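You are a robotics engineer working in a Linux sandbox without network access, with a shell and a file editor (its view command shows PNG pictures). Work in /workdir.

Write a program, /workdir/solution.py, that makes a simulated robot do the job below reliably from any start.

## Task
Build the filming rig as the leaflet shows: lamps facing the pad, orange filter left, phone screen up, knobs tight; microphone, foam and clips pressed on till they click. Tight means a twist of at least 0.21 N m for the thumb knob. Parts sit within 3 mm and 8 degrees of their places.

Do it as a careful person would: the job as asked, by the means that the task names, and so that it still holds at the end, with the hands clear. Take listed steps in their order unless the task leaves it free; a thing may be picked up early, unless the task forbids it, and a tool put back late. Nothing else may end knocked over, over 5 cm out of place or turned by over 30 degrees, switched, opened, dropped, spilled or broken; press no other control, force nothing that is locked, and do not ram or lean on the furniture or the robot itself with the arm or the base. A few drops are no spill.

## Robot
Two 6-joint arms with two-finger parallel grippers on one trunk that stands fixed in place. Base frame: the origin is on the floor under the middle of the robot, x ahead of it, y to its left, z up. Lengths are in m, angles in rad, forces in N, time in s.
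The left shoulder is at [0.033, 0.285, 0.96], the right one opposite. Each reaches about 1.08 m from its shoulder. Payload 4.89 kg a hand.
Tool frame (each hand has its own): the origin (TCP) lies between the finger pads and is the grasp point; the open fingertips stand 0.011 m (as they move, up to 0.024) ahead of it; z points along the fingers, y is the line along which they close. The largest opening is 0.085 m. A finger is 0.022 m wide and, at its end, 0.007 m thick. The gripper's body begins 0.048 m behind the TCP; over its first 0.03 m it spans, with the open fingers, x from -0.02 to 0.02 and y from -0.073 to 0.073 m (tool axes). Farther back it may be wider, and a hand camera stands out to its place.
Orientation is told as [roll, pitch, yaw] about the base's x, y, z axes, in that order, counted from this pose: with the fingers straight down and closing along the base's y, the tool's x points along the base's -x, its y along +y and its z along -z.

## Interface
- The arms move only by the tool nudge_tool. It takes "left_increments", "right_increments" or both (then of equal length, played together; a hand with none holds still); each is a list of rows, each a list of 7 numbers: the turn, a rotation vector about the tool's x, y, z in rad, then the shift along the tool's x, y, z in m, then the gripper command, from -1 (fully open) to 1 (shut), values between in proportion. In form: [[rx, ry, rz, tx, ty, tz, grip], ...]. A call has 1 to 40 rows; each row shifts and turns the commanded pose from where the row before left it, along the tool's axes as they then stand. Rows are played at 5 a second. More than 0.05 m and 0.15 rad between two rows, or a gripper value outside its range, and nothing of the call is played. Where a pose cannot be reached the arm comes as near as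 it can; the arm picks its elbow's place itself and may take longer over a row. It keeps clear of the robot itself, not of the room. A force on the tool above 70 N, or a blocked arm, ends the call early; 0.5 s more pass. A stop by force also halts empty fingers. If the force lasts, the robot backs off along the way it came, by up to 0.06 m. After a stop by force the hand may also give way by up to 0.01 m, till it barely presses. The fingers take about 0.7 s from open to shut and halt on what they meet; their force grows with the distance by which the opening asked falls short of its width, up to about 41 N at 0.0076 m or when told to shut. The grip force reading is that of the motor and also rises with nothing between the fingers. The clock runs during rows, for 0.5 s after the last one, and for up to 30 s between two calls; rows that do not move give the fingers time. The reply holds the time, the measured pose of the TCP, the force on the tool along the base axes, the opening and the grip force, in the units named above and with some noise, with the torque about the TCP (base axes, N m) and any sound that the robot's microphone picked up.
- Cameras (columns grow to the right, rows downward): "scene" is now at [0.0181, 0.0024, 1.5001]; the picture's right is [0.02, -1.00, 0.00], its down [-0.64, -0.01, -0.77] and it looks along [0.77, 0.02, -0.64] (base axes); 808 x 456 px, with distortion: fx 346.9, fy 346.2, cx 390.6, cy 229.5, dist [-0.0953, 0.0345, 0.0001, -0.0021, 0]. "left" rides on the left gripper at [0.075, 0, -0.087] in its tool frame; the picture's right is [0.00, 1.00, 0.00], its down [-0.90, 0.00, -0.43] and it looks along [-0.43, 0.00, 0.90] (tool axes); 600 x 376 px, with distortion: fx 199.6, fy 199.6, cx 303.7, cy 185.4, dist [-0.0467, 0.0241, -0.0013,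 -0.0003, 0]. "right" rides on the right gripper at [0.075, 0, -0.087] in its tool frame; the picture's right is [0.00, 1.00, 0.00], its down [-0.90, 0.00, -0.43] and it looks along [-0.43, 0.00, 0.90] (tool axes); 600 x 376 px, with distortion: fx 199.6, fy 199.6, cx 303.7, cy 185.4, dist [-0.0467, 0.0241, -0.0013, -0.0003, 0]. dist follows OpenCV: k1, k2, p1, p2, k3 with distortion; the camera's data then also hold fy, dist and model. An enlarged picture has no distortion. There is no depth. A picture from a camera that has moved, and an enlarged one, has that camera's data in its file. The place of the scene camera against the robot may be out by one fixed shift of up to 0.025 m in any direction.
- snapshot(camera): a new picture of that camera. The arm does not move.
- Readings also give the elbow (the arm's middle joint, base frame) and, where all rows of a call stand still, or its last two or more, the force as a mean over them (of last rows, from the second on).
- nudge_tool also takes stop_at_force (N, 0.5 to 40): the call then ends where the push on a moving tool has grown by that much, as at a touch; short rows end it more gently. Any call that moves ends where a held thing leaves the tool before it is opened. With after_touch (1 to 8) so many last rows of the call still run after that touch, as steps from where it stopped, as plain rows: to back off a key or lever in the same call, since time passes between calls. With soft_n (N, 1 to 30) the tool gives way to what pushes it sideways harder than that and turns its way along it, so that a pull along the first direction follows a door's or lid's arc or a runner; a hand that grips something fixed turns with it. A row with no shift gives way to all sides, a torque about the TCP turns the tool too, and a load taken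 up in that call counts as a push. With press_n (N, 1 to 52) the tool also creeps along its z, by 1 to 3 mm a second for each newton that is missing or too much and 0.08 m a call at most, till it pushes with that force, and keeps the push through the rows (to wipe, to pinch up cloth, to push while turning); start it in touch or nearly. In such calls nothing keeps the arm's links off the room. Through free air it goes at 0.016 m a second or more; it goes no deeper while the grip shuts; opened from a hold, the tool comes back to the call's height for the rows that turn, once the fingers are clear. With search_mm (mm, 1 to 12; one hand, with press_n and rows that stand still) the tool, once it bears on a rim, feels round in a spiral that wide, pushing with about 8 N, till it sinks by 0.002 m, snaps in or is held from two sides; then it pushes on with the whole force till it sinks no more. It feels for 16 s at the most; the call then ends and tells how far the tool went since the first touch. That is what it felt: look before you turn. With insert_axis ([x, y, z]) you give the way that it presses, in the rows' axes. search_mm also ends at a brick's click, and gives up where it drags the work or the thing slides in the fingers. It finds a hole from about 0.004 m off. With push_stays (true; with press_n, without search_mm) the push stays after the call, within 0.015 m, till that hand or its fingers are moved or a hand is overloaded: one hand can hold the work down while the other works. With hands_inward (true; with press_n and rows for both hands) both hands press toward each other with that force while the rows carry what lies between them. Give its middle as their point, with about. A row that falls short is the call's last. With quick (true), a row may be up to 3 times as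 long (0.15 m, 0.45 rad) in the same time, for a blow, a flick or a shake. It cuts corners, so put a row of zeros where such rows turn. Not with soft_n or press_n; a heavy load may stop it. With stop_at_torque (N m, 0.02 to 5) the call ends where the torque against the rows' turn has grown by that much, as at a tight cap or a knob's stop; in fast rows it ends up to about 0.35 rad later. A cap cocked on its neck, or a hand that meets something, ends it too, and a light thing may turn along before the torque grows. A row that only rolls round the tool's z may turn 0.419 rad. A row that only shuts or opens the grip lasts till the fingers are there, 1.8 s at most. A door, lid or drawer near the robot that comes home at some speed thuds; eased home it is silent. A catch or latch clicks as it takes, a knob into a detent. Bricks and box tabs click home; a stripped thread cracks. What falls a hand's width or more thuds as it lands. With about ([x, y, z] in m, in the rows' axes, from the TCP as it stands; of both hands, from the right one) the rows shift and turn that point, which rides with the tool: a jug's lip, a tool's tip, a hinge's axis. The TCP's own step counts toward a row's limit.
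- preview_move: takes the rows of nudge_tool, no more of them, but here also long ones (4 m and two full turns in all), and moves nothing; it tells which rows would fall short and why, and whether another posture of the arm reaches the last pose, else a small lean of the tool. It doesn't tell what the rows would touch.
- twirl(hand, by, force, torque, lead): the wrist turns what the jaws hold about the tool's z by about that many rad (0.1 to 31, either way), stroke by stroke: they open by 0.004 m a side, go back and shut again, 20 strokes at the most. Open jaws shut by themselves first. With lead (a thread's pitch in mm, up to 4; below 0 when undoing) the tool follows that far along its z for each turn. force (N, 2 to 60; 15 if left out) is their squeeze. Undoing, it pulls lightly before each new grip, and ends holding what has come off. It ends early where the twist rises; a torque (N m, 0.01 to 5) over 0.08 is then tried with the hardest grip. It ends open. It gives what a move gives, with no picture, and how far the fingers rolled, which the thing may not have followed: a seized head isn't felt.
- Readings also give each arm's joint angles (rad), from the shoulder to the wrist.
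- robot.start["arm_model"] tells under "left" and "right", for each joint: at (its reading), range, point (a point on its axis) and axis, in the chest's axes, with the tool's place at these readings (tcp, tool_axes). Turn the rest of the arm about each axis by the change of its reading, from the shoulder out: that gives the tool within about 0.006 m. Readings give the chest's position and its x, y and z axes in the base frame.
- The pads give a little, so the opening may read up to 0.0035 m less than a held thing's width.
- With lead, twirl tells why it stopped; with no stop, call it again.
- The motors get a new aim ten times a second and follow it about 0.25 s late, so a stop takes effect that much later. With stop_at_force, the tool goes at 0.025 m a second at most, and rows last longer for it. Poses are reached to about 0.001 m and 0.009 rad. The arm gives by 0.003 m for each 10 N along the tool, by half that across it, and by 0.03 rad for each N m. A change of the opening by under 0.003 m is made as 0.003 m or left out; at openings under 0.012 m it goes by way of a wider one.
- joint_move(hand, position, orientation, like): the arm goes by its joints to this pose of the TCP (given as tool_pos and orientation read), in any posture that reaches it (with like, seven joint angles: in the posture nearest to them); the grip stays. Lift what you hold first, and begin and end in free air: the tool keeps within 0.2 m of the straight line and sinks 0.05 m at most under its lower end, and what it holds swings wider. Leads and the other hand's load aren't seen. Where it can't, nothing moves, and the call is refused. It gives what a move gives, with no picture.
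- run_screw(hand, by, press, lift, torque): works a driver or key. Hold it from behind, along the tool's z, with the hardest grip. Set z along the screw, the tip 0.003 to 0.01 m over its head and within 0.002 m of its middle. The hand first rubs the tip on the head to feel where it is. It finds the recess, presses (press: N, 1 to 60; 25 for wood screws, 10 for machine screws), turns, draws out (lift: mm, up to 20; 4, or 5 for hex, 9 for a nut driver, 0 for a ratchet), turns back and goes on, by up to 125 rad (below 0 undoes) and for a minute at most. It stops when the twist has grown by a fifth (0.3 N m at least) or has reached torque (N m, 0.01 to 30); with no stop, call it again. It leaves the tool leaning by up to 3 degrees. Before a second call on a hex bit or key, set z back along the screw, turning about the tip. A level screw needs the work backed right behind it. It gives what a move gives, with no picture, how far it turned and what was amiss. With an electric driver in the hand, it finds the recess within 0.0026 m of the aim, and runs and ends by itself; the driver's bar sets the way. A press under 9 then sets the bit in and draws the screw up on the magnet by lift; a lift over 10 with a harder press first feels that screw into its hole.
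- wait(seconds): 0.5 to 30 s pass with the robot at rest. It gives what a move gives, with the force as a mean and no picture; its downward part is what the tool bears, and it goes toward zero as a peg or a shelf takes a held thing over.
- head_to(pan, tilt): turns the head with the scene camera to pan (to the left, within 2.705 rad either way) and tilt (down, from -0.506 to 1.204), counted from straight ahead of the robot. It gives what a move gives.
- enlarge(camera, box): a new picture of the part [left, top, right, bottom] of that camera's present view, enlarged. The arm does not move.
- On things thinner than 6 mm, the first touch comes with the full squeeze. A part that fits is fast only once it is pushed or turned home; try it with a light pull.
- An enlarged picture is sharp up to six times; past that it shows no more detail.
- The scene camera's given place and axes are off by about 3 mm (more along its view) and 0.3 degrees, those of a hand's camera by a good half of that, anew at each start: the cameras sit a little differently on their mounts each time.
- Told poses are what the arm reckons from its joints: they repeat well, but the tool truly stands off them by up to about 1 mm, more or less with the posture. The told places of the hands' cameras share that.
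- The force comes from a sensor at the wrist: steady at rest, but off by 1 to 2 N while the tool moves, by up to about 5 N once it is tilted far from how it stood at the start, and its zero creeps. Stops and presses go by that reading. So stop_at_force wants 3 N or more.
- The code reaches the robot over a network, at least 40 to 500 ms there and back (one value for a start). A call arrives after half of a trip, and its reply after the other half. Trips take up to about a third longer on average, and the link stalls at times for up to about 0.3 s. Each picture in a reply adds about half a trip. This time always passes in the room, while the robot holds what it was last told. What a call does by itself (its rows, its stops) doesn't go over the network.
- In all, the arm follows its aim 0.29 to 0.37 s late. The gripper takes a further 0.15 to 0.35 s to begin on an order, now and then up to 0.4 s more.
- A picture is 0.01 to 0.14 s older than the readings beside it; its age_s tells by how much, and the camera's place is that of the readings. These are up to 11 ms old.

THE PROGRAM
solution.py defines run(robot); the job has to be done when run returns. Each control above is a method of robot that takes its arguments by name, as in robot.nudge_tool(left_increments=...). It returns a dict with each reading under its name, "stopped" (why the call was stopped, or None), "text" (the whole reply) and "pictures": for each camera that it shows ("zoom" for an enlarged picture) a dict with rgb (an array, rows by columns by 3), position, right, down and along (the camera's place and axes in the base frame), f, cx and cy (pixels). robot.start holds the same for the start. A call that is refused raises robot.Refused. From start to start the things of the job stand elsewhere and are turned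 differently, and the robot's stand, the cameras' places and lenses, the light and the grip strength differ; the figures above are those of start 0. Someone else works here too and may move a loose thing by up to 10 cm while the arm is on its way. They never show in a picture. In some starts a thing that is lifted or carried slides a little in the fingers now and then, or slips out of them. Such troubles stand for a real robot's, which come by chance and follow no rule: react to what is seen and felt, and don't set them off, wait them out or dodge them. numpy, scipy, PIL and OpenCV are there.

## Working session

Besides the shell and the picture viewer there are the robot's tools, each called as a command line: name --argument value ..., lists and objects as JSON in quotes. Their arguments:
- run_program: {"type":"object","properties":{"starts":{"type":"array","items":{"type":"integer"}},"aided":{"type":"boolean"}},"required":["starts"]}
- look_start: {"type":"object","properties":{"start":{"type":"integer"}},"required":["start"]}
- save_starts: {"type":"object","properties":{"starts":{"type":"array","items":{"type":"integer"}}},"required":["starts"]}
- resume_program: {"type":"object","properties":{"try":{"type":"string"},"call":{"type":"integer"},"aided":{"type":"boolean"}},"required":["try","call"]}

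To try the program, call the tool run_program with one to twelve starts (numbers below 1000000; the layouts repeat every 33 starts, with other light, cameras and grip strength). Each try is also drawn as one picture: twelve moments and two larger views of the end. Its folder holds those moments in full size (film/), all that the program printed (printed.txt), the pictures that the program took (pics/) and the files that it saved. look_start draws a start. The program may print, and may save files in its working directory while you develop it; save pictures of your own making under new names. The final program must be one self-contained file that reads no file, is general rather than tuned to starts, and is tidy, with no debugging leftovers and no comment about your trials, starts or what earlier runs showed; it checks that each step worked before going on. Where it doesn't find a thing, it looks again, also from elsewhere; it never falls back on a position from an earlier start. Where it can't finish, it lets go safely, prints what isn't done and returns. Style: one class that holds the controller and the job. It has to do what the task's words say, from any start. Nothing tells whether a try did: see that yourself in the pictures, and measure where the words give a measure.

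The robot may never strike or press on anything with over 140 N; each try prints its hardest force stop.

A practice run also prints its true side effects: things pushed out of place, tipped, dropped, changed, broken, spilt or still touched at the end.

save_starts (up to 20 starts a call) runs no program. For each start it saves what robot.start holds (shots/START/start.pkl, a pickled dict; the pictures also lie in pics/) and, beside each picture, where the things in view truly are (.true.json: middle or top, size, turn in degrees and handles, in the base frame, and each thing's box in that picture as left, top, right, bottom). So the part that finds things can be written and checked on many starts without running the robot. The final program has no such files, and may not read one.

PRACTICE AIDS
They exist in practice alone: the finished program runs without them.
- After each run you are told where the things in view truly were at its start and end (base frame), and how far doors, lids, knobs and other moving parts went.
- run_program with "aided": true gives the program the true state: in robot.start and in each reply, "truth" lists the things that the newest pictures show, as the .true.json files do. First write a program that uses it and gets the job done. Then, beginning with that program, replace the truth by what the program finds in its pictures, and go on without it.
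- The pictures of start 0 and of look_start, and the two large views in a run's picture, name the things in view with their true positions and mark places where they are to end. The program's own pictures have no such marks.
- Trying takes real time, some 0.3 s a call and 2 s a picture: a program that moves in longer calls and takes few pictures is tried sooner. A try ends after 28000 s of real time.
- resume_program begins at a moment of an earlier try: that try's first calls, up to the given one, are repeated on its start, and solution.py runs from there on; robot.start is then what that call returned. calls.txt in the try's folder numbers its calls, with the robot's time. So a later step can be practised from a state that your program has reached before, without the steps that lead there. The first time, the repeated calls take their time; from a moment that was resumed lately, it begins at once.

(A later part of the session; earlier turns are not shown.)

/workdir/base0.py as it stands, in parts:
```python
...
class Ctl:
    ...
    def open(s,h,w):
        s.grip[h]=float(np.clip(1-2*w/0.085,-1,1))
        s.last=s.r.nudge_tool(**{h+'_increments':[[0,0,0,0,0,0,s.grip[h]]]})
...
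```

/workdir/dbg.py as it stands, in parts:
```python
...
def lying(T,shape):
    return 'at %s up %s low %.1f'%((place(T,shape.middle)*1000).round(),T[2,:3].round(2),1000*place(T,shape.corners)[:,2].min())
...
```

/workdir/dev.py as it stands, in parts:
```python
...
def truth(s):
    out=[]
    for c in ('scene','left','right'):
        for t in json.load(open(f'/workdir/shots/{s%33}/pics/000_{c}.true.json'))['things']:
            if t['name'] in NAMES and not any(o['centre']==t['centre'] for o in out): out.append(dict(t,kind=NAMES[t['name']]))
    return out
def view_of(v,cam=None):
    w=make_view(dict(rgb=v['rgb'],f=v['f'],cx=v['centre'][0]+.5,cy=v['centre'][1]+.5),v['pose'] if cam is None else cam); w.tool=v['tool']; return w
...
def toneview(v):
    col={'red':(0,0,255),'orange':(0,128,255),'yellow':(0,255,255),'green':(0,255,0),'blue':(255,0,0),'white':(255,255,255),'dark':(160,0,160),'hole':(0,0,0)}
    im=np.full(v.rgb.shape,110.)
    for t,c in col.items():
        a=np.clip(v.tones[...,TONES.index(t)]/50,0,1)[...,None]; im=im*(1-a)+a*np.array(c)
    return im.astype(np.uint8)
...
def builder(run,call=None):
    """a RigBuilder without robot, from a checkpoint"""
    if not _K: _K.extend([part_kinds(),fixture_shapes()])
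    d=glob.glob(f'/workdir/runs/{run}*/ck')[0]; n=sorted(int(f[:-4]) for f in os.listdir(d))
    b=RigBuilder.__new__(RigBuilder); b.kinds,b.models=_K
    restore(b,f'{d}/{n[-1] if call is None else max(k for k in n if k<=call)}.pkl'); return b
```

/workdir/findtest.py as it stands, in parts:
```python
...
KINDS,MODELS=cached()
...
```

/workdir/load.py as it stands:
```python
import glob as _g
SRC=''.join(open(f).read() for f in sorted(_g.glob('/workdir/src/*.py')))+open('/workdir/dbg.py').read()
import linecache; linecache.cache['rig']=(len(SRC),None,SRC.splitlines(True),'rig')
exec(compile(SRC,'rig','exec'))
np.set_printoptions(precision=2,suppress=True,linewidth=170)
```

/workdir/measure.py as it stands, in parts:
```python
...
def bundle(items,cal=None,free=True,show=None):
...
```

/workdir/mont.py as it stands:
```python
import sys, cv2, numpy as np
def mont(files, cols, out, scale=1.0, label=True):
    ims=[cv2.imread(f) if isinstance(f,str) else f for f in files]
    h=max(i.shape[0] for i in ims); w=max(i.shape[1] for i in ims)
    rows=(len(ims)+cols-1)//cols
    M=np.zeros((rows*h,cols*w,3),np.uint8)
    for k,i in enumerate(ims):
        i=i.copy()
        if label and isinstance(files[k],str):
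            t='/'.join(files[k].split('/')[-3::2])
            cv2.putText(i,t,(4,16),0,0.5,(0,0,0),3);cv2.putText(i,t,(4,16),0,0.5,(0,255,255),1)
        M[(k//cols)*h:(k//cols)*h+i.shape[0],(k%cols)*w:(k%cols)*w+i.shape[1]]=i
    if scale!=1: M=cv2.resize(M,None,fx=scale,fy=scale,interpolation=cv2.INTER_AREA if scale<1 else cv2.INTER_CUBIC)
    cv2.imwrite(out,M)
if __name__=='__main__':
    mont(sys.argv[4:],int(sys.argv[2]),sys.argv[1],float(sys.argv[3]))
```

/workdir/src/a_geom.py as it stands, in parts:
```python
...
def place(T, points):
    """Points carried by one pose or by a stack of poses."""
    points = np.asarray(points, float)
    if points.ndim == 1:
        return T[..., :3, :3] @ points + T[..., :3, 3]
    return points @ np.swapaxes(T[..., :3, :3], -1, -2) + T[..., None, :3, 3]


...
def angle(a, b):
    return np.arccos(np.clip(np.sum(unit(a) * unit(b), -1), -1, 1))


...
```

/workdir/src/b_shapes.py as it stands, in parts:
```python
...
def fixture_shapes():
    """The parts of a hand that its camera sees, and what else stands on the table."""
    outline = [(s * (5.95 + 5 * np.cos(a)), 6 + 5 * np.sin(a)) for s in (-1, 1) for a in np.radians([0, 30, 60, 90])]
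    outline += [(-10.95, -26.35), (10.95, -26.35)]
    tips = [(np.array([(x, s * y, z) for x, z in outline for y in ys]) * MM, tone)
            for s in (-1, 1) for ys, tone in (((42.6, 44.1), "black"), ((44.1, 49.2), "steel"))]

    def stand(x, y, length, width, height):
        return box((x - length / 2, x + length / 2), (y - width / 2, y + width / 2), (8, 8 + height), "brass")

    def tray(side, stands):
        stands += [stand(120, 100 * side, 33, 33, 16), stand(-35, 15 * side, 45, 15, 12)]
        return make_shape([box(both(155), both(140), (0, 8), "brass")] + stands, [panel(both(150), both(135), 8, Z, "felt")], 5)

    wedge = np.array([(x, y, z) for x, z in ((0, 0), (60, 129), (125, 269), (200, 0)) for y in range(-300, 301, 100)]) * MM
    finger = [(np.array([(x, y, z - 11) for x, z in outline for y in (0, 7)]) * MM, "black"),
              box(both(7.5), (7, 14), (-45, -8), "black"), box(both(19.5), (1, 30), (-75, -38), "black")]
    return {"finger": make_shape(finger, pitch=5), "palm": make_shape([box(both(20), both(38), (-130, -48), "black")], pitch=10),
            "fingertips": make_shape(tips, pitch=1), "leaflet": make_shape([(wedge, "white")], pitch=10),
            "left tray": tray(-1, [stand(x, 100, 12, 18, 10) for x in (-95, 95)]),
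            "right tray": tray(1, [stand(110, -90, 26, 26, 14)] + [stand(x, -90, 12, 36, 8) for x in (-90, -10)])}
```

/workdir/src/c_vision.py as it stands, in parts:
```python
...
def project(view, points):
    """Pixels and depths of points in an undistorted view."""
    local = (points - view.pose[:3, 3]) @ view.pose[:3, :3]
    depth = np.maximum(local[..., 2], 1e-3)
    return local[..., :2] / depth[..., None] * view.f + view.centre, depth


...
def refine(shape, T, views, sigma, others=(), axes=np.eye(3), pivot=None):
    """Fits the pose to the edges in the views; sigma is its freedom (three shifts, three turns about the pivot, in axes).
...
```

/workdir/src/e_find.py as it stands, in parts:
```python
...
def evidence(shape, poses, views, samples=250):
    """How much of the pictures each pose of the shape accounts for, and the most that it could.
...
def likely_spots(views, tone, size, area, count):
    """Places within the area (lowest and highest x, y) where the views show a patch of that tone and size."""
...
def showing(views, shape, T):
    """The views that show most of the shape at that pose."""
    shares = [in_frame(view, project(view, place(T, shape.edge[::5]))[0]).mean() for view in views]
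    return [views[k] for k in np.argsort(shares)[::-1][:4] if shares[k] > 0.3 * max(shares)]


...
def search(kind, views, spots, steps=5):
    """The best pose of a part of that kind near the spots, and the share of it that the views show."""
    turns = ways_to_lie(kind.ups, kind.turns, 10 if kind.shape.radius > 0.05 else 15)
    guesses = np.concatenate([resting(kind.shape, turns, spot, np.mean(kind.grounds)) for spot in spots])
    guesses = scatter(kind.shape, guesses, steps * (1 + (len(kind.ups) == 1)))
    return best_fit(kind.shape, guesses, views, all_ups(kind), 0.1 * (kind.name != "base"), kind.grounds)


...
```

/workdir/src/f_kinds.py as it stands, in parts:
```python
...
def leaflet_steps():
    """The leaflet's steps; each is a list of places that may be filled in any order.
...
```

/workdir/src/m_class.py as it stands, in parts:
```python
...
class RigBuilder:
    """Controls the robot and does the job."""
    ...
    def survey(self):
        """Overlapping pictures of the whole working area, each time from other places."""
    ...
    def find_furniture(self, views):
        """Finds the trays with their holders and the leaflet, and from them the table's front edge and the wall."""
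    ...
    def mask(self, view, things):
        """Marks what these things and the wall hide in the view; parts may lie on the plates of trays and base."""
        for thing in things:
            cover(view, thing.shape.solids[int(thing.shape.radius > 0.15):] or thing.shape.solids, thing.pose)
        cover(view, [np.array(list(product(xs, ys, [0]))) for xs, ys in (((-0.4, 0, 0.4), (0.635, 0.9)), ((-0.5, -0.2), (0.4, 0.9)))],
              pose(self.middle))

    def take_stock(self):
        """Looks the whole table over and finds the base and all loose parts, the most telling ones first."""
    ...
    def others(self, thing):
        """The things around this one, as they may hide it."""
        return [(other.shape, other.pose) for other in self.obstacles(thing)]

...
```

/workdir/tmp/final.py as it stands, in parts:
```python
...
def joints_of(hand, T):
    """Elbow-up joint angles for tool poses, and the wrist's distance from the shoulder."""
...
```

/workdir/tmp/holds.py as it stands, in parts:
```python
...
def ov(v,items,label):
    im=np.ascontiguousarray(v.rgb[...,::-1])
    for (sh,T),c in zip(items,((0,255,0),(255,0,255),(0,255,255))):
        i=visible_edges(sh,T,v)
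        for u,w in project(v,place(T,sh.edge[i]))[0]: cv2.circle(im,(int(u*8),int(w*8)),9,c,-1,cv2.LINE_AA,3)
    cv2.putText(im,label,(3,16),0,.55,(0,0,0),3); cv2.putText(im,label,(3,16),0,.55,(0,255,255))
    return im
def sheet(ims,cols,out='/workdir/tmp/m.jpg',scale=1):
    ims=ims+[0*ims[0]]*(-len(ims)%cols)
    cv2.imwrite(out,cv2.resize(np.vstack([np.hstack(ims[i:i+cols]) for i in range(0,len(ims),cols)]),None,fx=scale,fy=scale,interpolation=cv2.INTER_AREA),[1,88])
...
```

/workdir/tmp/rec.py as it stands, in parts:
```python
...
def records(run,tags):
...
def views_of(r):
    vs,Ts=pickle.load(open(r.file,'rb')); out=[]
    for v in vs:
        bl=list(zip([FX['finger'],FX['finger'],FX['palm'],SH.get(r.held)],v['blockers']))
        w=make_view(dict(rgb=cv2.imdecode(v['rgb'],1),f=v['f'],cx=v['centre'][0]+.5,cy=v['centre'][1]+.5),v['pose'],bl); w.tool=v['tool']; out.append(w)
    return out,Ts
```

View /workdir/tmp/m.jpg

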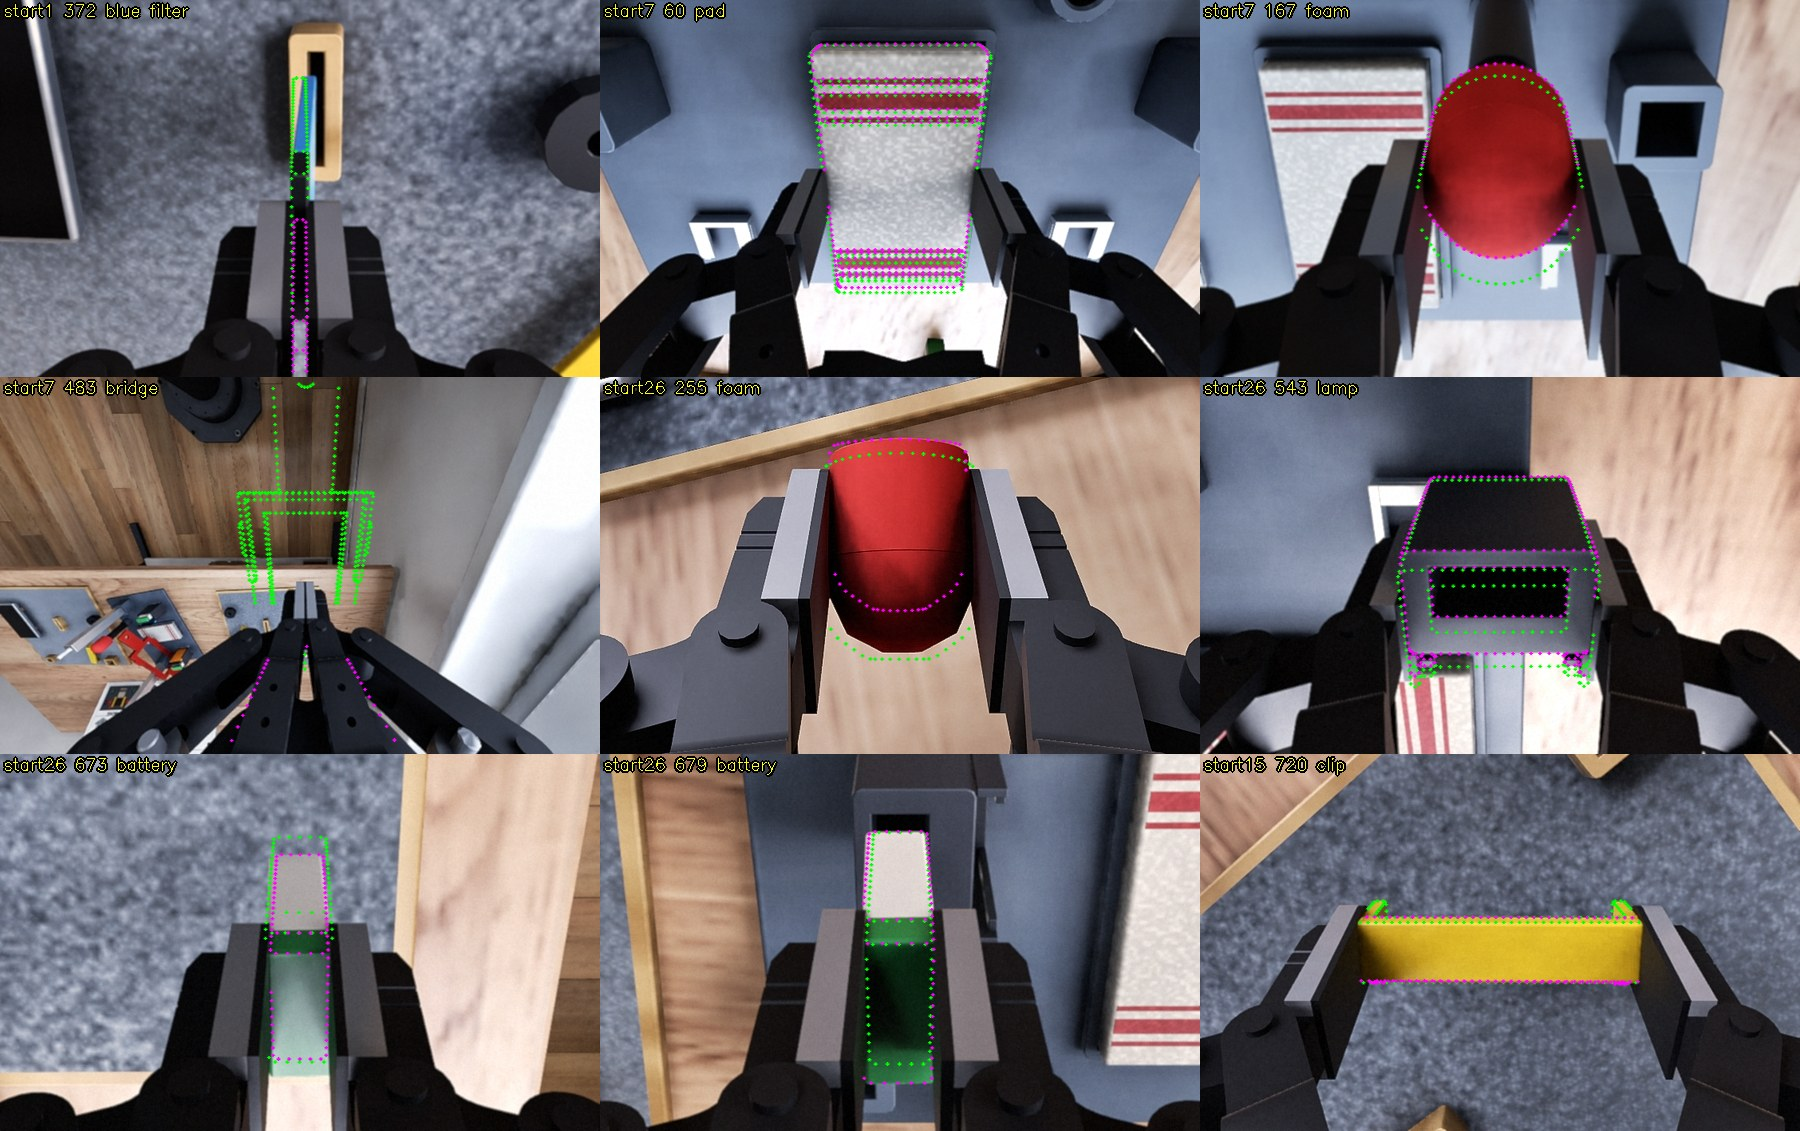

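```bash
cd /workdir && for s in 1 2 3 7 26; do awk '/PLAN foam/{p=1} p&&/pick foam/{q=1} q{print; if(++n>9) exit}' logs/020_start$s.log | grep -v settle | cut -c1-150 | sed 's/miss.*F/F/'; echo; done; grep -A6 "PLAN left battery 2.07" logs/020_start3.log | cut -c1-250; sed -n '/^ 44[3-6]/p' logs/020_start7.log | cut -c1-170; cat lg.sh
```

```text
 201   510 pick foam right gap 50.0 support 1.00 d [ 0.8 -1.  -0. ] r [-0.1 -0.   0. ]
 202   512    play right 4 {} F [-0.5  0.1  0. ] open 50.4 
 203   513    play right 5 {} F [-0.7 -0.6 -0.3] open 50.4 
 204   517    play right 14 {'stop_at_force': 7} F [-0.2  0.3  0.3] open 50.4 
 205   519    play right 1 {} F [-0.5  0.1  0.2] open 25.3 
 206   521    play right 9 {'stop_at_force': 20} F [-1.   0.2 -0.2] open 25.3 
 207   521 hold [1.   0.96 1.   0.93] d [-0.7 -0.  -1.1] r [ 0.   0.8 -0. ] open 25.3
 208   527    play right 20 {} F [ 0.4 -0.4 -0.2] open 25.3 

 161   334 pick foam right gap 50.0 support 0.80 d [ 1.2 -1.6 -0.2] r [-0. -0.  0.]
 162   336    play right 4 {} F [1.6 1.9 0. ] open 50.5 
 163   339    play right 14 {'stop_at_force': 7} F [ 2.   1.6 -0.7] open 50.5 
 164   341    play right 1 {} F [ 2.   1.8 -0.7] open 28.5 stopped=stopped in row 1 (right hand): the held thing l
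 165   344    play right 9 {'stop_at_force': 20} F [ 2.1  2.2 -0.7] open 25.5 
 166   344 hold [0.91 0.67 0.55 0.64] d [ 1.2 -0.   1.1] r [-0.  -0.3  0. ] open 25.5
 167   352    play right 32 {} F [ 2.   1.7 -0.1] open 25.5 
 169   355    play right 8 {} F [ 1.4  1.9 -1.1] open 25.5 
 170   355   peek spread 0.32

 179   394 pick foam right gap 50.0 support 1.00 d [-0.8 -0.9 -0. ] r [ 0. -0.  0.]
 180   396    play right 4 {} F [-1.2 -0.7 -0.6] open 50.3 
 181   400    play right 14 {'stop_at_force': 7} F [-1.2 -0.8 -0.5] open 50.3 
 182   401    play right 1 {} F [-1.  -1.1 -0.4] open 25.2 
 183   404    play right 9 {'stop_at_force': 20} F [-1.3 -0.9 -1.3] open 25.2 
 184   404 hold [0.88 0.83 0.84 0.82] d [-0.6 -0.  -1. ] r [ 0.   0.2 -0. ] open 25.2
 185   412    play right 27 {} F [-0.8 -0.6 -0.5] open 25.2 
 186   418    play right 26 {} F [-0.7 -0.1  0.3] open 25.2 
 188   421    play right 10 {} F [-1.1 -0.3 -0.2] open 25.2 

 155   330 pick foam right gap 50.0 support 1.00 d [-1.2 -0.8  0.1] r [ 0.  0. -0.]
 156   332    play right 4 {} F [ 0.6 -0.2  0. ] open 50.7 
 157   333    play right 5 {} F [0.6 0.2 0.1] open 50.7 
 158   337    play right 14 {'stop_at_force': 7} F [0.2 0.2 0.6] open 50.3 
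 159   338    play right 1 {} F [1.  0.2 2. ] open 26.0 
 160   341    play right 9 {'stop_at_force': 20} F [ 0.9  0.6 -0.4] open 25.6 
 161   341 hold [0.94 0.85 0.76 0.74] d [-0.1 -0.1 -0.3] r [ 0.  -0.2 -0. ] open 25.6
 162   350    play right 37 {} F [0.6 0.1 0.4] open 25.6 

 248   640 pick foam right gap 50.0 support 0.94 d [ 0.3  0.1 -0. ] r [ 0. -0.  0.]
 249   642    play right 4 {} F [-0.6 -0.4 -1. ] open 50.5 
 250   644    play right 5 {} F [-0.5 -0.6 -1.6] open 50.9 
 251   646    play right 5 {} F [-0.9 -0.7 -1.3] open 50.9 
 252   650    play right 14 {'stop_at_force': 7} F [-0.9 -0.6 -1.3] open 50.5 
 253   652    play right 1 {} F [-1.  -1.  -1.4] open 25.5 
 254   655    play right 9 {'stop_at_force': 20} F [-0.8 -0.5 -1.8] open 25.5 

 366   797 PLAN left battery 2.07 right 1 tilt [59.78 30.69] w 26.70
 367   806    play left 18 {} miss [-0.6  0.1 -0.2] [-0.3 -0.1  0.1] F [ 0.2 -0.5 -0.8] open 55.1 
 368   808    play right 1 {} miss [ 0.2  0.1 -0.1] [ 0.2  0.  -0.3] F [-0.1 -0.3 -1.1] open 46.6 
 369   813    play right 22 {} miss [ 182.2 -425.9  260.8] [ 36.1   7.2 -53.7] F [ 0.1 -0.3 -0.9] open 46.6 
 370   816    play right 22 {} miss [ 83.7 -84.5 121.8] [  8.1   3.1 -11.4] F [-1.3 -0.8 -0.6] open 46.6 
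 370   816 TROUBLE battery the arm was held up on its way
 370   816 ==== checkpoint battery real 568 cpu 67
 443   943    play left 9 {'stop_at_force': 20} miss [ 0.   0.1 -0.2] [-0.1 -0.1  0.1] F [ 0.5 -0.9 -3.4] open 62.9 
 444   943 hold [0.92 0.92 0.92 0.79] d [-0.1  0.1  0.1] r [-0.   0.2  0.1] open 62.9
 445   950    play left 31 {} miss [0.4 0.3 0. ] [ 0.  -0.2  0.1] F [ 0.  -0.9 -1.8] open 41.6 stopped=stopped in row 31 (left hand): the held thing left the tool; the co
 445   950 TROUBLE bridge the arm was held up on its way
 445   950 ==== checkpoint bridge real 653 cpu 90
 446   957    play left 30 {} miss [ 0.4  0.1 -0. ] [ 0.2 -0.1 -0.1] F [ 0.3 -1.  -1.2] open 0.0 
#!/bin/bash
# lg.sh RUN [from] [to]: main lines of a log (plays only when stopped / heard)
f=$(ls logs/$1*.log | head -1)
awk -v a=${2:-0} -v b=${3:-99999} '$1+0>=a && $1+0<=b || $1+0==0' $f | grep -v "   settle\|HEARD" | awk '!/   play/ || /stopped=|heard=/' | cut -c1-${W:-210}
```

```bash
cd /workdir && f=""; for s in 1 2 3 26; do n=$(awk '/PLAN foam/{p=1} p&&/ hold /{print $1; exit}' logs/020_start$s.log); f="$f runs/020_start$s/ov/$(printf %04d $n)_hold0.jpg"; done; n=$(awk '/PLAN foam/{p++} p==2&&/ hold /{print $1; exit}' logs/020_start26.log);  python mont.py tmp/m.jpg 3 1 $f runs/020_start26/ov/$(printf %04d $n)_hold0.jpg runs/020_start7/ov/0167_hold0.jpg
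```

```text
(no output)
```

View /workdir/tmp/m.jpg

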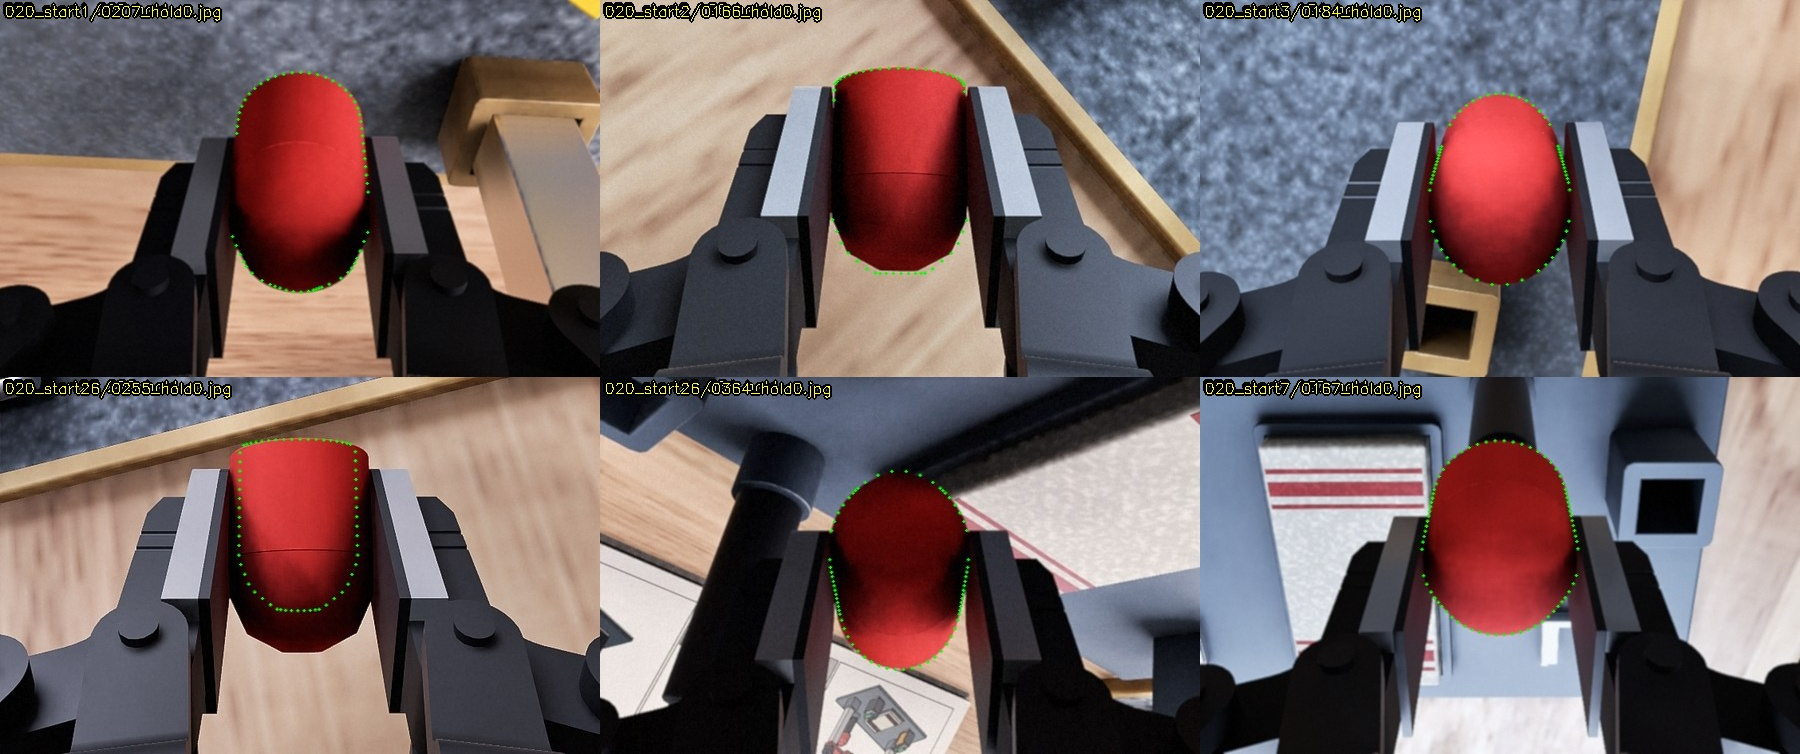

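```bash
cd /workdir && sed -n 368,373p runs/020_start3/calls.txt | cut -c1-400; cat > tmp/t.py <<'EOF'
from rec import *
b=builder('020_start3',370)
for h in b.hands.values(): print(h.name,h.aim.round(3),joints_of(h.name,h.aim))
print(b.reply['text'])
b=builder('020_start3',372)
print(b.reply['text'])
EOF
cd tmp; OMP_NUM_THREADS=1 python t.py
```

```text
368 807.6 s nudge_tool
369 813.0 s nudge_tool
370 816.5 s nudge_tool
371 817.8 s nudge_tool
372 820.1 s nudge_tool
373 822.4 s nudge_tool
left [[-1.   -0.    0.    0.42]
 [-0.    1.   -0.    0.42]
 [-0.   -0.   -1.    1.1 ]
 [ 0.    0.    0.    1.  ]] (array([-0.38, -0.38,  1.98,  1.6 ,  1.57, -0.38]), np.float64(0.4479470914780563))
right [[ 0.49 -0.26  0.83  0.55]
 [-0.13 -0.97 -0.22  0.35]
 [ 0.86  0.   -0.5   0.79]
 [ 0.    0.    0.    1.  ]] (array([ 1.08,  1.36,  0.68,  2.41,  0.57, -2.  ]), np.float64(0.7699660337812675))
time_s: 816.5
left_tool_pos: [0.4194, 0.4202, 1.0997]
left_orientation: [-0.005, -0.002, 0.002]
left_ft_force: [0.4, -0.4, -0.5]
left_ft_torque: [0.06, 0.05, 0.02]
left_opening: 0.0551
left_grasp_force: 0.0
left_joint angles: [-0.386, -0.382, 0.0, 1.984, 1.602, 1.566, -0.386]
left_elbow: [-0.0841, 0.354, 1.3538]
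right_tool_pos: [0.6299, 0.262, 0.907]
right_orientation: [-0.183, 0.934, 2.529]
right_ft_force: [-1.3, -0.8, -0.6]
right_ft_torque: [0.01, -0.18, 0.22]
right_opening: 0.0466
right_grasp_force: 0.1
right_joint angles: [0.937, 1.093, 0.0, 0.84, 2.26, 2.475, -1.843]
right_elbow: [0.278, -0.1108, 1.155]
right hand out of reach, approached as far as the arm can: row 12 (row 12: the arm would meet the other arm; short by 0.003 m and 0.0 rad)
right joints allow a turn about the tool's z of: [4.887, -1.047]
chest position: [0.0001, 0.0001, 0.9601]
chest axes: [[1.0, 0.0001, 0.0], [-0.0001, 1.0, 0.0], [0.0, 0.0, 1.0]]
head pan, tilt: [-0.038, 0.738]
time_s: 820.1
left_tool_pos: [0.4195, 0.4201, 1.0997]
left_orientation: [-0.005, -0.002, 0.0]
left_ft_force: [0.9, -0.1, -0.3]
left_mean force: [0.73, -0.06, -0.5]
left_ft_torque: [0.02, 0.14, 0.01]
left_opening: 0.0551
left_grasp_force: 0.1
left_joint angles: [-0.386, -0.382, 0.0, 1.984, 1.602, 1.566, -0.386]
left_elbow: [-0.0841, 0.354, 1.3538]
right_tool_pos: [0.6235, 0.1741, 0.9287]
right_orientation: [-0.443, 0.778, 2.529]
right_ft_force: [-3.0, -0.5, -1.1]
right_mean force: [-3.33, -0.89, -1.09]
right_ft_torque: [0.01, -0.35, 0.1]
right_opening: 0.0466
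right_grasp_force: 0.1
right_joint angles: [0.815, 0.794, 0.0, 1.422, 2.89, 2.173, -2.114]
right_elbow: [0.263, -0.1938, 1.258]
right joints allow a turn about the tool's z of: [5.061, -0.873]
chest position: [0.0001, 0.0001, 0.9601]
chest axes: [[1.0, 0.0, 0.0], [0.0, 1.0, 0.0], [0.0, 0.0, 1.0]]
head pan, tilt: [-0.038, 0.738]
```

```bash
cd /workdir
cat findtest.py; python - <<'EOF'
import json
t=json.load(open('/workdir/shots/1/pics/000_scene.true.json')); print(t.keys()); print(t['things'][:5]); print([x['name'] for x in t['things']])
EOF
```

```text
from dev import *
def offline():
    b=RigBuilder.__new__(RigBuilder); b.kinds,b.models=KINDS,MODELS; b.things,b.fixtures=[],[]
    b.hands={n:Record(name=n,gap=FULL_OPEN,load=None,aim=PARKED[n]) for n in SIDE}; b.opening=lambda h:h.gap
    return b
def cached():
    import os
    f='/workdir/tmp/kinds.pkl'; key=''.join(open(f'/workdir/src/{n}.py').read() for n in('a_geom','b_shapes','d_arm','f_kinds'))
    if os.path.exists(f):
        k,v=pickle.load(open(f,'rb'))
        if k==key: return v
    v=part_kinds(),fixture_shapes(); pickle.dump((key,v),open(f+str(os.getpid()),'wb')); os.rename(f+str(os.getpid()),f); return v
KINDS,MODELS=cached()
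def world(s):
    d=pickle.load(open(f'/workdir/data/f{s}.pkl','rb')); b=offline()
    b.fixtures=[Record(shape=MODELS[n],pose=T) for n,T in zip(('left tray','right tray','leaflet'),d['fix'])]
    b.things=[Record(kind=KINDS[n],shape=KINDS[n].shape,pose=T,share=q,fitted=False) for n,T,q in d['things']]; b.base=b.things[0]
    b.middle=(d['fix'][0][:3,3]+d['fix'][1][:3,3])/2; b.front,b.wall=b.middle[0]-.195,b.middle[1]+.61
    return b
def report(s,things):
    tr=truth(s); txt=[]
    for th in things:
        kind,T,q=th.kind.name,th.pose,th.share
        c=place(T,th.shape.middle); m=[t for t in tr if t['kind']==kind]; tilt=np.degrees(angle(T[:3,2],Z))
        if not m: txt.append('%s %.2f'%(kind[:3],q)); continue
        t=min(m,key=lambda t:np.linalg.norm(c-t['centre'])); e=np.linalg.norm(c-t['centre'])*1000
        dy=(np.degrees(np.arctan2(T[1,0],T[0,0]))-t['yaw']+90)%180-90 if kind in('battery','clip','bridge','pad','phone') else (np.degrees(np.arctan2(T[1,0],T[0,0]))-t['yaw']+180)%360-180 if kind in('lamp','base') else 0
        bad=(e>6 or abs(tilt-t['tilt'])>8 or abs(dy)>6 and t['tilt']<45) and not(len(m)<th.kind.count and e>50)
        txt.append('%s %.2f'%(kind[:3],q)+(' [!! e%.0f tilt %.0f/%d dy %.0f]'%(e,tilt,t['tilt'],dy) if bad else ''))
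    return ', '.join(txt)
if __name__=='__main__':
  for s in map(int,sys.argv[1:]):
    V=survey_of(s); b=offline(); t0=time.time(); b.find_furniture(V); b.take_stock(V)
    print(s,'t=%.0f'%(time.time()-t0),report(s,b.things),flush=True)
    pickle.dump(dict(fix=[f.pose for f in b.fixtures],things=[(t.kind.name,t.pose,t.share) for t in b.things]),open(f'data/f{s}.pkl','wb'))
dict_keys(['time_s', 'things'])
[{'name': 'rig base', 'centre': [0.86, 0.01, 0.76], 'size': [0.27, 0.17, 0.04], 'yaw': -90.0, 'tilt': 0, 'foot_top_z': [0.74, 0.78], 'box': [335, 211, 435, 254]}, {'name': 'linen stage pad', 'centre': [0.932, 0.346, 0.754], 'size': [0.058, 0.11, 0.013], 'yaw': -95.0, 'tilt': 0, 'foot_top_z': [0.748, 0.761], 'box': [257, 205, 284, 229]}, {'name': 'shoe lamp', 'centre': [0.686, 0.244, 0.772], 'size': [0.032, 0.04, 0.049], 'yaw': -103.0, 'tilt': 0, 'foot_top_z': [0.748, 0.797], 'box': [280, 258, 301, 282]}, {'name': 'lamp battery', 'centre': [0.67, 0.372, 0.75], 'size': [0.011, 0.027, 0.038], 'yaw': 173.0, 'tilt': 99, 'foot_top_z': [0.74, 0.759], 'box': [231, 274, 251, 291]}, {'name': 'orange lamp filter', 'centre': [0.808, 0.344, 0.774], 'size': [0.003, 0.035, 0.052], 'yaw': -97.0, 'tilt': 0, 'foot_top_z': [0.748, 0.8], 'box': [258, 226, 267, 246]}]
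['rig base', 'linen stage pad', 'shoe lamp', 'lamp battery', 'orange lamp filter', 'rig upright', 'shoe lamp', 'lamp battery', 'blue lamp filter', 'rig upright', 'phone bridge', 'phone', 'microphone', 'foam windshield', 'thumb knob', 'phone clip']
```

```bash
cd /workdir && cat > tmp/stock.py <<'EOF'
"""stock.py NAME..: first survey offline (NAME = run or sN)"""
from rec import *
from holds import ov,sheet
from findtest import KINDS,MODELS
import load
def blank():
    b=RigBuilder.__new__(RigBuilder); b.kinds,b.models=KINDS,MODELS
    b.things=[Record(kind=k,shape=k.shape,pose=None,support=0.0,host=None,hint=None,decoys=[]) for k in KINDS.values() for _ in range(k.count)]
    b.fixtures=[]; b.steps=leaflet_steps(); b.base=None; b.surveys=1
    b.hands={n:Record(name=n,gap=FULL_OPEN,load=None,aim=PARKED[n]) for n in SIDE}; b.opening=lambda h:h.gap
    return b
def get(name):
    if name[0]=='s':
        d=pickle.load(open(f'/workdir/data/{name}.pkl','rb')); M={}
        for h in SIDE:
            v=view_of(d[h]['pics'][0]); T,_=refine(FX['fingertips'],v.tool,[v],[.0025]*3+[.004]*3); M[h]=inv(T)@v.pose
        V=[view_of(v,v['tool']@M['right' if i<9 else 'left']) for i,v in enumerate(d['survey'])]
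        return int(name[1:]),V,None
    f=sorted(glob.glob(f'/workdir/runs/{name}/ov/*survey.pkl'))[0]
    return int(name.split('start')[1]),views_of(Record(file=f,held=None))[0],views_of(Record(file=f.replace('survey','base'),held=None))[0]
def full_truth(s):
    f=f'/workdir/data/truth{s%33}.json'
    return json.load(open(f)) if os.path.exists(f) else truth(s)
def report(s,things):
    tr=full_truth(s); txt=[]
    for th in things:
        kind,T=th.kind.name,th.pose; m=[t for t in tr if t['kind']==kind]
        if T is None: txt.append(kind+' NONE'); continue
        c=place(T,th.shape.middle); tilt=np.degrees(angle(T[:3,2],Z))
        t=min(m,key=lambda t:np.linalg.norm(c-t['centre'])) if m else None; e=np.linalg.norm(c-t['centre'])*1000 if m else 999
        if len(m)<th.kind.count and e>50: txt.append('%s ?(%.0f %.0f %.2f)'%(kind,*(c[:2]*1000),th.support)); continue
        dy=(np.degrees(np.arctan2(T[1,0],T[0,0]))-t['yaw']+90)%180-90 if kind in('battery','clip','bridge','pad','phone') else (np.degrees(np.arctan2(T[1,0],T[0,0]))-t['yaw']+180)%360-180 if kind in('lamp','base') else 0
        if e>6 or abs(tilt-t['tilt'])>12 or abs(dy)>8 and t['tilt']<45: txt.append('%s %.2f [!! e%.0f tilt %.0f/%d dy %.0f]'%(kind,th.support,e,tilt,t['tilt'],dy))
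        elif th.support<.55: txt.append('%s ok %.2f'%(kind,th.support))
    return ', '.join(txt)
def stock(name):
    s,V,B=get(name); b=blank(); b.survey=lambda:V; b.look_around=lambda *a:B or showing(V,b.things[0].shape,b.things[0].pose)
    t=time.time(); b.take_stock()
    for th in b.things:
        if th.pose is not None: th.support=refine(th.shape,th.pose,showing(V,th.shape,th.pose),[.002]*3+[.03]*3,b.others(th))[1]
    print(name,'%.0fs'%(time.time()-t),report(s,b.things),flush=True); return b,V
if __name__=='__main__':
    for name in sys.argv[1:]:
        try: stock(name)
        except Exception as e: print(name,'EXC',traceback.format_exc()[-300:])
EOF
cd tmp; export OMP_NUM_THREADS=1; (python stock.py 020_start0 020_start1 020_start2 020_start3 020_start7 020_start26 s0 s26 s4 > a.txt &  python stock.py s7 s10 s11 s19 s21 s23 s29 s13 s15 > b.txt; wait); cat a.txt b.txt
```

```text
020_start0 29s clip ?(883 -200 0.96), clip 0.73 [!! e6 tilt 178/148 dy 0], foam 0.72 [!! e9 tilt 180/0 dy 0], knob ?(815 -125 0.92)
020_start1 25s clip ?(881 -173 0.87), lamp 0.43 [!! e294 tilt 90/0 dy -172], knob ?(805 -188 0.71)
020_start2 26s clip ?(666 -107 0.84), knob ?(766 -130 0.67)
020_start3 25s clip ?(638 -331 0.86), knob ?(725 -191 0.78)
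020_start7 25s clip ?(865 -236 0.90), knob ?(728 -169 0.85)
020_start26 26s clip ?(820 -175 0.88), knob ?(869 -52 0.92)
s0 27s clip ?(883 -199 0.96), clip 0.71 [!! e7 tilt 180/148 dy 0], foam 0.64 [!! e8 tilt 180/0 dy 0], knob ?(815 -125 0.87)
s26 29s clip ?(820 -175 0.88), knob ?(869 -53 0.91)
s4 32s clip ?(731 -147 0.63), knob ?(830 -140 0.94)
s7 28s clip ?(865 -236 0.87), knob ?(728 -169 0.88)
s10 22s clip ?(842 -190 0.98), clip 0.99 [!! e7 tilt 0/0 dy -0], knob ?(794 -150 0.88)
s11 24s clip ?(829 -187 0.95), foam 0.69 [!! e8 tilt 180/0 dy 0], knob ?(714 -112 0.68)
s19 26s clip ?(895 -194 0.97), foam 0.54 [!! e8 tilt 180/0 dy 0], knob ?(818 -21 0.93)
s21 29s clip ?(794 -303 0.82), foam 0.72 [!! e8 tilt 180/0 dy 0], knob ?(717 -277 0.75)
s23 26s clip ?(824 -202 0.87), knob ?(761 -137 0.65)
s29 31s bridge 0.72 [!! e6 tilt 0/10 dy -0], clip ?(675 -113 0.81), lamp NONE, knob ?(801 -102 0.52)
s13 29s clip ?(628 -356 0.82), clip 0.93 [!! e6 tilt 0/0 dy -0], foam 0.73 [!! e9 tilt 180/0 dy 0], knob ?(770 -282 0.70)
s15 26s bridge 0.87 [!! e6 tilt 0/0 dy 0], clip ?(847 -78 0.98), knob ?(761 -60 0.95)
```

```bash
cd /workdir && cat > tmp/t.py <<'EOF'
from stock import *
ims=[]
for name in ('020_start1','s29'):
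    s,V,B=get(name); b=blank(); b.find_furniture(V)
    for v in V: b.mask(v,b.fixtures)
    area=b.middle[:2]+[[-0.24,-0.62],[0.28,0.6]]; k=KINDS['lamp']
    print(name,[(t['centre'],t['tilt'],t['yaw']) for t in truth(s) if t['kind']=='lamp'])
    for tone in k.tones: print(tone,[(1000*p[:2]).round().tolist() for p in likely_spots(V,tone,.8*k.shape.radius,area,4)])
    for t in truth(s):
        if t['kind']!='lamp': continue
        T,share=search(k,V,[np.array(t['centre'])]); near=showing(V,k.shape,T)
        print(lying(T,k.shape),'share %.2f'%share,evidence(k.shape,T[None],near)[0]*1e6,refine(k.shape,T,near,[.002]*3+[.03]*3)[1])
        for v in near[:2]:
            c=project(v,np.array(t['centre']))[0].astype(int); im=np.hstack([ov(v,[(k.shape,T)],''),toneview(v)])
            crop=lambda a:cv2.resize(cv2.getRectSubPix(np.ascontiguousarray(a),(130,130),(float(c[0]),float(c[1]))),(260,260))
            ims.append(np.hstack([crop(im[:,:600]),crop(im[:,600:])]))
sheet(ims,3)
EOF
cd tmp; OMP_NUM_THREADS=1 python t.py
```

```text
020_start1 [([0.686, 0.244, 0.772], 0, -103.0), ([0.748, -0.184, 0.772], 0, -137.0)]
hole [[782.0, -375.0], [755.0, -383.0], [810.0, -383.0], [765.0, -353.0]]
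dark [[762.0, -375.0], [792.0, -373.0], [897.0, 90.0], [805.0, -188.0]]
yellow [[877.0, -173.0], [750.0, 235.0], [902.0, -188.0], [757.0, 262.0]]
at [685. 245. 773.] up [0. 0. 1.] low 748.0 share 0.23 [1079.97] 0.7382281857242696
at [ 748. -183.  772.] up [-0.  0.  1.] low 748.0 share 0.28 [1396.05] 0.6783750320559946
s29 [([0.668, 0.291, 0.772], 0, -64.0), ([0.661, -0.199, 0.772], 0, -90.0)]
hole [[755.0, -352.0], [728.0, -359.0], [783.0, -359.0], [665.0, -202.0]]
dark [[735.0, -347.0], [763.0, -339.0], [708.0, -354.0], [670.0, 36.0]]
yellow [[668.0, -117.0], [695.0, -104.0], [788.0, 233.0], [815.0, 246.0]]
at [670. 292. 772.] up [0. 0. 1.] low 748.0 share 0.19 [533.7] 0.7732594912359604
at [ 661. -197.  774.] up [-0.08 -0.05  1.  ] low 748.0 share 0.48 [1370.79] 0.799450418962869
```

View /workdir/tmp/m.jpg

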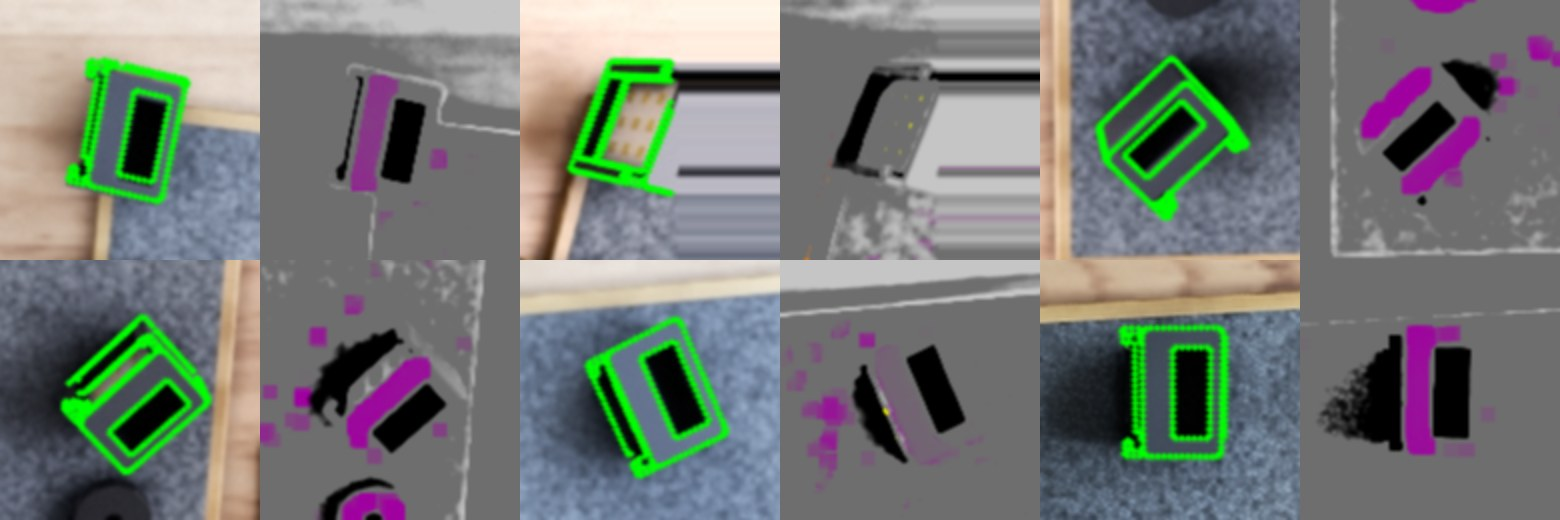

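```bash
cd /workdir && cat > tmp/t.py <<'EOF'
from stock import *
old=load.search; oc=load.climb
def srch(kind,views,spots,steps=5):
    if kind.name in('lamp',):
        print(kind.name,[(1000*p[:2]).round().astype(int).tolist() for p in spots])
        for p in spots:
            T,share=old(kind,views,[p],steps); near=showing(views,kind.shape,T)
            if near: print('    ',lying(T,kind.shape),'share %.2f'%share,evidence(kind.shape,T[None],near)[0]*1e6,'%.2f'%refine(kind.shape,T,near,[.002]*3+[.03]*3)[1])
    return old(kind,views,spots,steps)
load.search=srch
for n in ('020_start1','s29'): stock(n)
EOF
cd tmp; OMP_NUM_THREADS=1 python t.py
```

```text
lamp [[750, -195], [690, 240], [805, -203], [950, 377], [805, -188], [747, -175], [822, 240], [770, -193], [882, -185], [860, -168], [910, -193], [750, 227]]
     at [ 748. -183.  772.] up [-0.  0.  1.] low 748.0 share 0.28 [1405.76] 0.68
     at [685. 245. 772.] up [-0. -0.  1.] low 748.0 share 0.24 [1124.32] 0.73
     at [ 812. -193.  775.] up [ 0.04  0.11 -0.99] low 748.5 share 0.12 [390.72] 0.60
     at [957. 358. 760.] up [-0.  1. -0.] low 740.0 share 0.32 [238.54] 0.39
     at [ 810. -193.  777.] up [-0.24  0.08 -0.97] low 748.1 share 0.10 [256.63] 0.51
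     at [ 748. -183.  772.] up [-0.    0.02  1.  ] low 747.7 share 0.30 [1490.18] 0.68
     at [822. 245. 770.] up [ 0.07 -1.   -0.05] low 747.8 share 0.01 [34.05] 0.51
     at [ 748. -183.  772.] up [-0.  0.  1.] low 748.0 share 0.28 [1377.66] 0.68
     at [ 870. -168.  768.] up [ 0.1   0.09 -0.99] low 740.5 share -0.10 [-200.46] 0.46
     at [ 872. -164.  766.] up [ 0.14  0.98 -0.12] low 741.7 share 0.09 [384.81] 0.56
     at [ 887. -186.  768.] up [-0.14  0.16 -0.98] low 738.9 share -0.24 [-399.47] 0.44
     at [749. 249. 772.] up [ 0.22 -0.97 -0.08] low 747.5 share -0.09 [-283.2] 0.46
lamp [[690, 240], [805, -203], [950, 377], [760, -205], [807, -188], [822, 240], [795, -295], [697, 242], [882, -185], [860, -168], [910, -193], [750, 227]]
     at [685. 245. 772.] up [-0. -0.  1.] low 748.0 share 0.24 [1124.32] 0.73
     at [ 814. -195.  768.] up [-0.99  0.14 -0.05] low 748.0 share 0.09 [162.68] 0.61
     at [957. 358. 760.] up [-0.  1. -0.] low 740.0 share 0.32 [238.54] 0.39
     at [ 748. -185.  766.] up [0.06 0.   1.  ] low 740.7 share 0.15 [131.82] 0.68
     at [ 810. -195.  775.] up [-0.06 -0.06 -1.  ] low 747.9 share 0.12 [480.74] 0.54
     at [822. 245. 770.] up [ 0.07 -1.   -0.05] low 747.8 share 0.01 [34.05] 0.51
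     at [ 803. -276.  775.] up [-0.14  0.01 -0.99] low 748.0 share -0.12 [-253.08] 0.51
     at [685. 245. 773.] up [0. 0. 1.] low 748.0 share 0.24 [1103.29] 0.74
     at [ 870. -168.  768.] up [ 0.1   0.09 -0.99] low 740.5 share -0.10 [-200.46] 0.46
     at [ 872. -164.  766.] up [ 0.14  0.98 -0.12] low 741.7 share 0.09 [384.81] 0.56
     at [ 887. -186.  768.] up [-0.14  0.16 -0.98] low 738.9 share -0.24 [-399.47] 0.44
     at [749. 249. 772.] up [ 0.22 -0.97 -0.08] low 747.5 share -0.09 [-283.2] 0.46
020_start1 64s clip ?(881 -173 0.87), lamp 0.43 [!! e294 tilt 90/0 dy -172], knob ?(805 -188 0.71)
lamp [[665, -202], [675, 283], [803, -112], [673, -229], [740, 298], [660, -202], [800, -99], [673, 303], [790, 226], [693, -112], [818, 236], [665, -122]]
     at [ 662. -199.  773.] up [ 0. -0.  1.] low 748.0 share 0.39 [1111.04] 0.86
     at [670. 292. 772.] up [0. 0. 1.] low 748.0 share 0.19 [543.29] 0.74
     at [ 813. -106.  766.] up [-0.05  0.06 -1.  ] low 739.8 share -0.08 [-312.74] 0.54
     at [ 658. -223.  760.] up [-0.99  0.15  0.03] low 740.4 share 0.11 [557.66] 0.70
     at [729. 293. 771.] up [-0.04 -1.   -0.09] low 748.2 share 0.03 [110.19] 0.60
     at [ 662. -199.  773.] up [ 0. -0.  1.] low 748.0 share 0.39 [1124.39] 0.86
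     at [ 811. -102.  776.] up [-0.06  0.13 -0.99] low 747.8 share -0.07 [-426.09] 0.51
     at [670. 292. 772.] up [0. 0. 1.] low 748.0 share 0.28 [517.46] 0.78
     at [803. 242. 763.] up [-0.26 -0.97 -0.04] low 739.1 share -0.09 [-282.3] 0.52
     at [ 672. -112.  777.] up [-0.24  0.09 -0.97] low 748.0 share -0.27 [-664.33] 0.38
     at [821. 253. 773.] up [-0.12  0.99 -0.11] low 748.2 share -0.08 [-158.11] 0.66
     at [ 653. -140.  774.] up [-0.03 -0.96 -0.29] low 747.6 share -0.23 [-549.92] 0.56
lamp [[675, 283], [803, -112], [665, -222], [658, 306], [740, 298], [800, -99], [673, 303], [543, 431], [790, 226], [693, -112], [818, 236], [665, -122]]
     at [670. 292. 772.] up [0. 0. 1.] low 748.0 share 0.19 [543.29] 0.74
     at [ 813. -106.  766.] up [-0.05  0.06 -1.  ] low 739.8 share -0.08 [-312.74] 0.54
     at [ 652. -200.  762.] up [ 0.03 -1.   -0.05] low 740.2 share 0.20 [216.7] 0.76
     at [670. 292. 772.] up [0. 0. 1.] low 748.0 share 0.19 [533.9] 0.78
     at [729. 293. 771.] up [-0.04 -1.   -0.09] low 748.2 share 0.03 [110.19] 0.60
     at [ 811. -102.  776.] up [-0.06  0.13 -0.99] low 747.8 share -0.07 [-426.09] 0.51
     at [670. 292. 772.] up [0. 0. 1.] low 748.0 share 0.28 [517.46] 0.78
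     at [529. 439. 778.] up [ 0.08 -0.23 -0.97] low 748.1 share 0.00 [0.] 0.38
     at [803. 242. 763.] up [-0.26 -0.97 -0.04] low 739.1 share -0.09 [-282.3] 0.52
     at [ 672. -112.  777.] up [-0.24  0.09 -0.97] low 748.0 share -0.27 [-664.33] 0.38
     at [821. 253. 773.] up [-0.12  0.99 -0.11] low 748.2 share -0.08 [-158.11] 0.66
     at [ 653. -140.  774.] up [-0.03 -0.96 -0.29] low 747.6 share -0.23 [-549.92] 0.56
s29 52s bridge 0.72 [!! e6 tilt 0/10 dy -0], clip ?(675 -113 0.81), lamp NONE, knob ?(801 -102 0.52)
```

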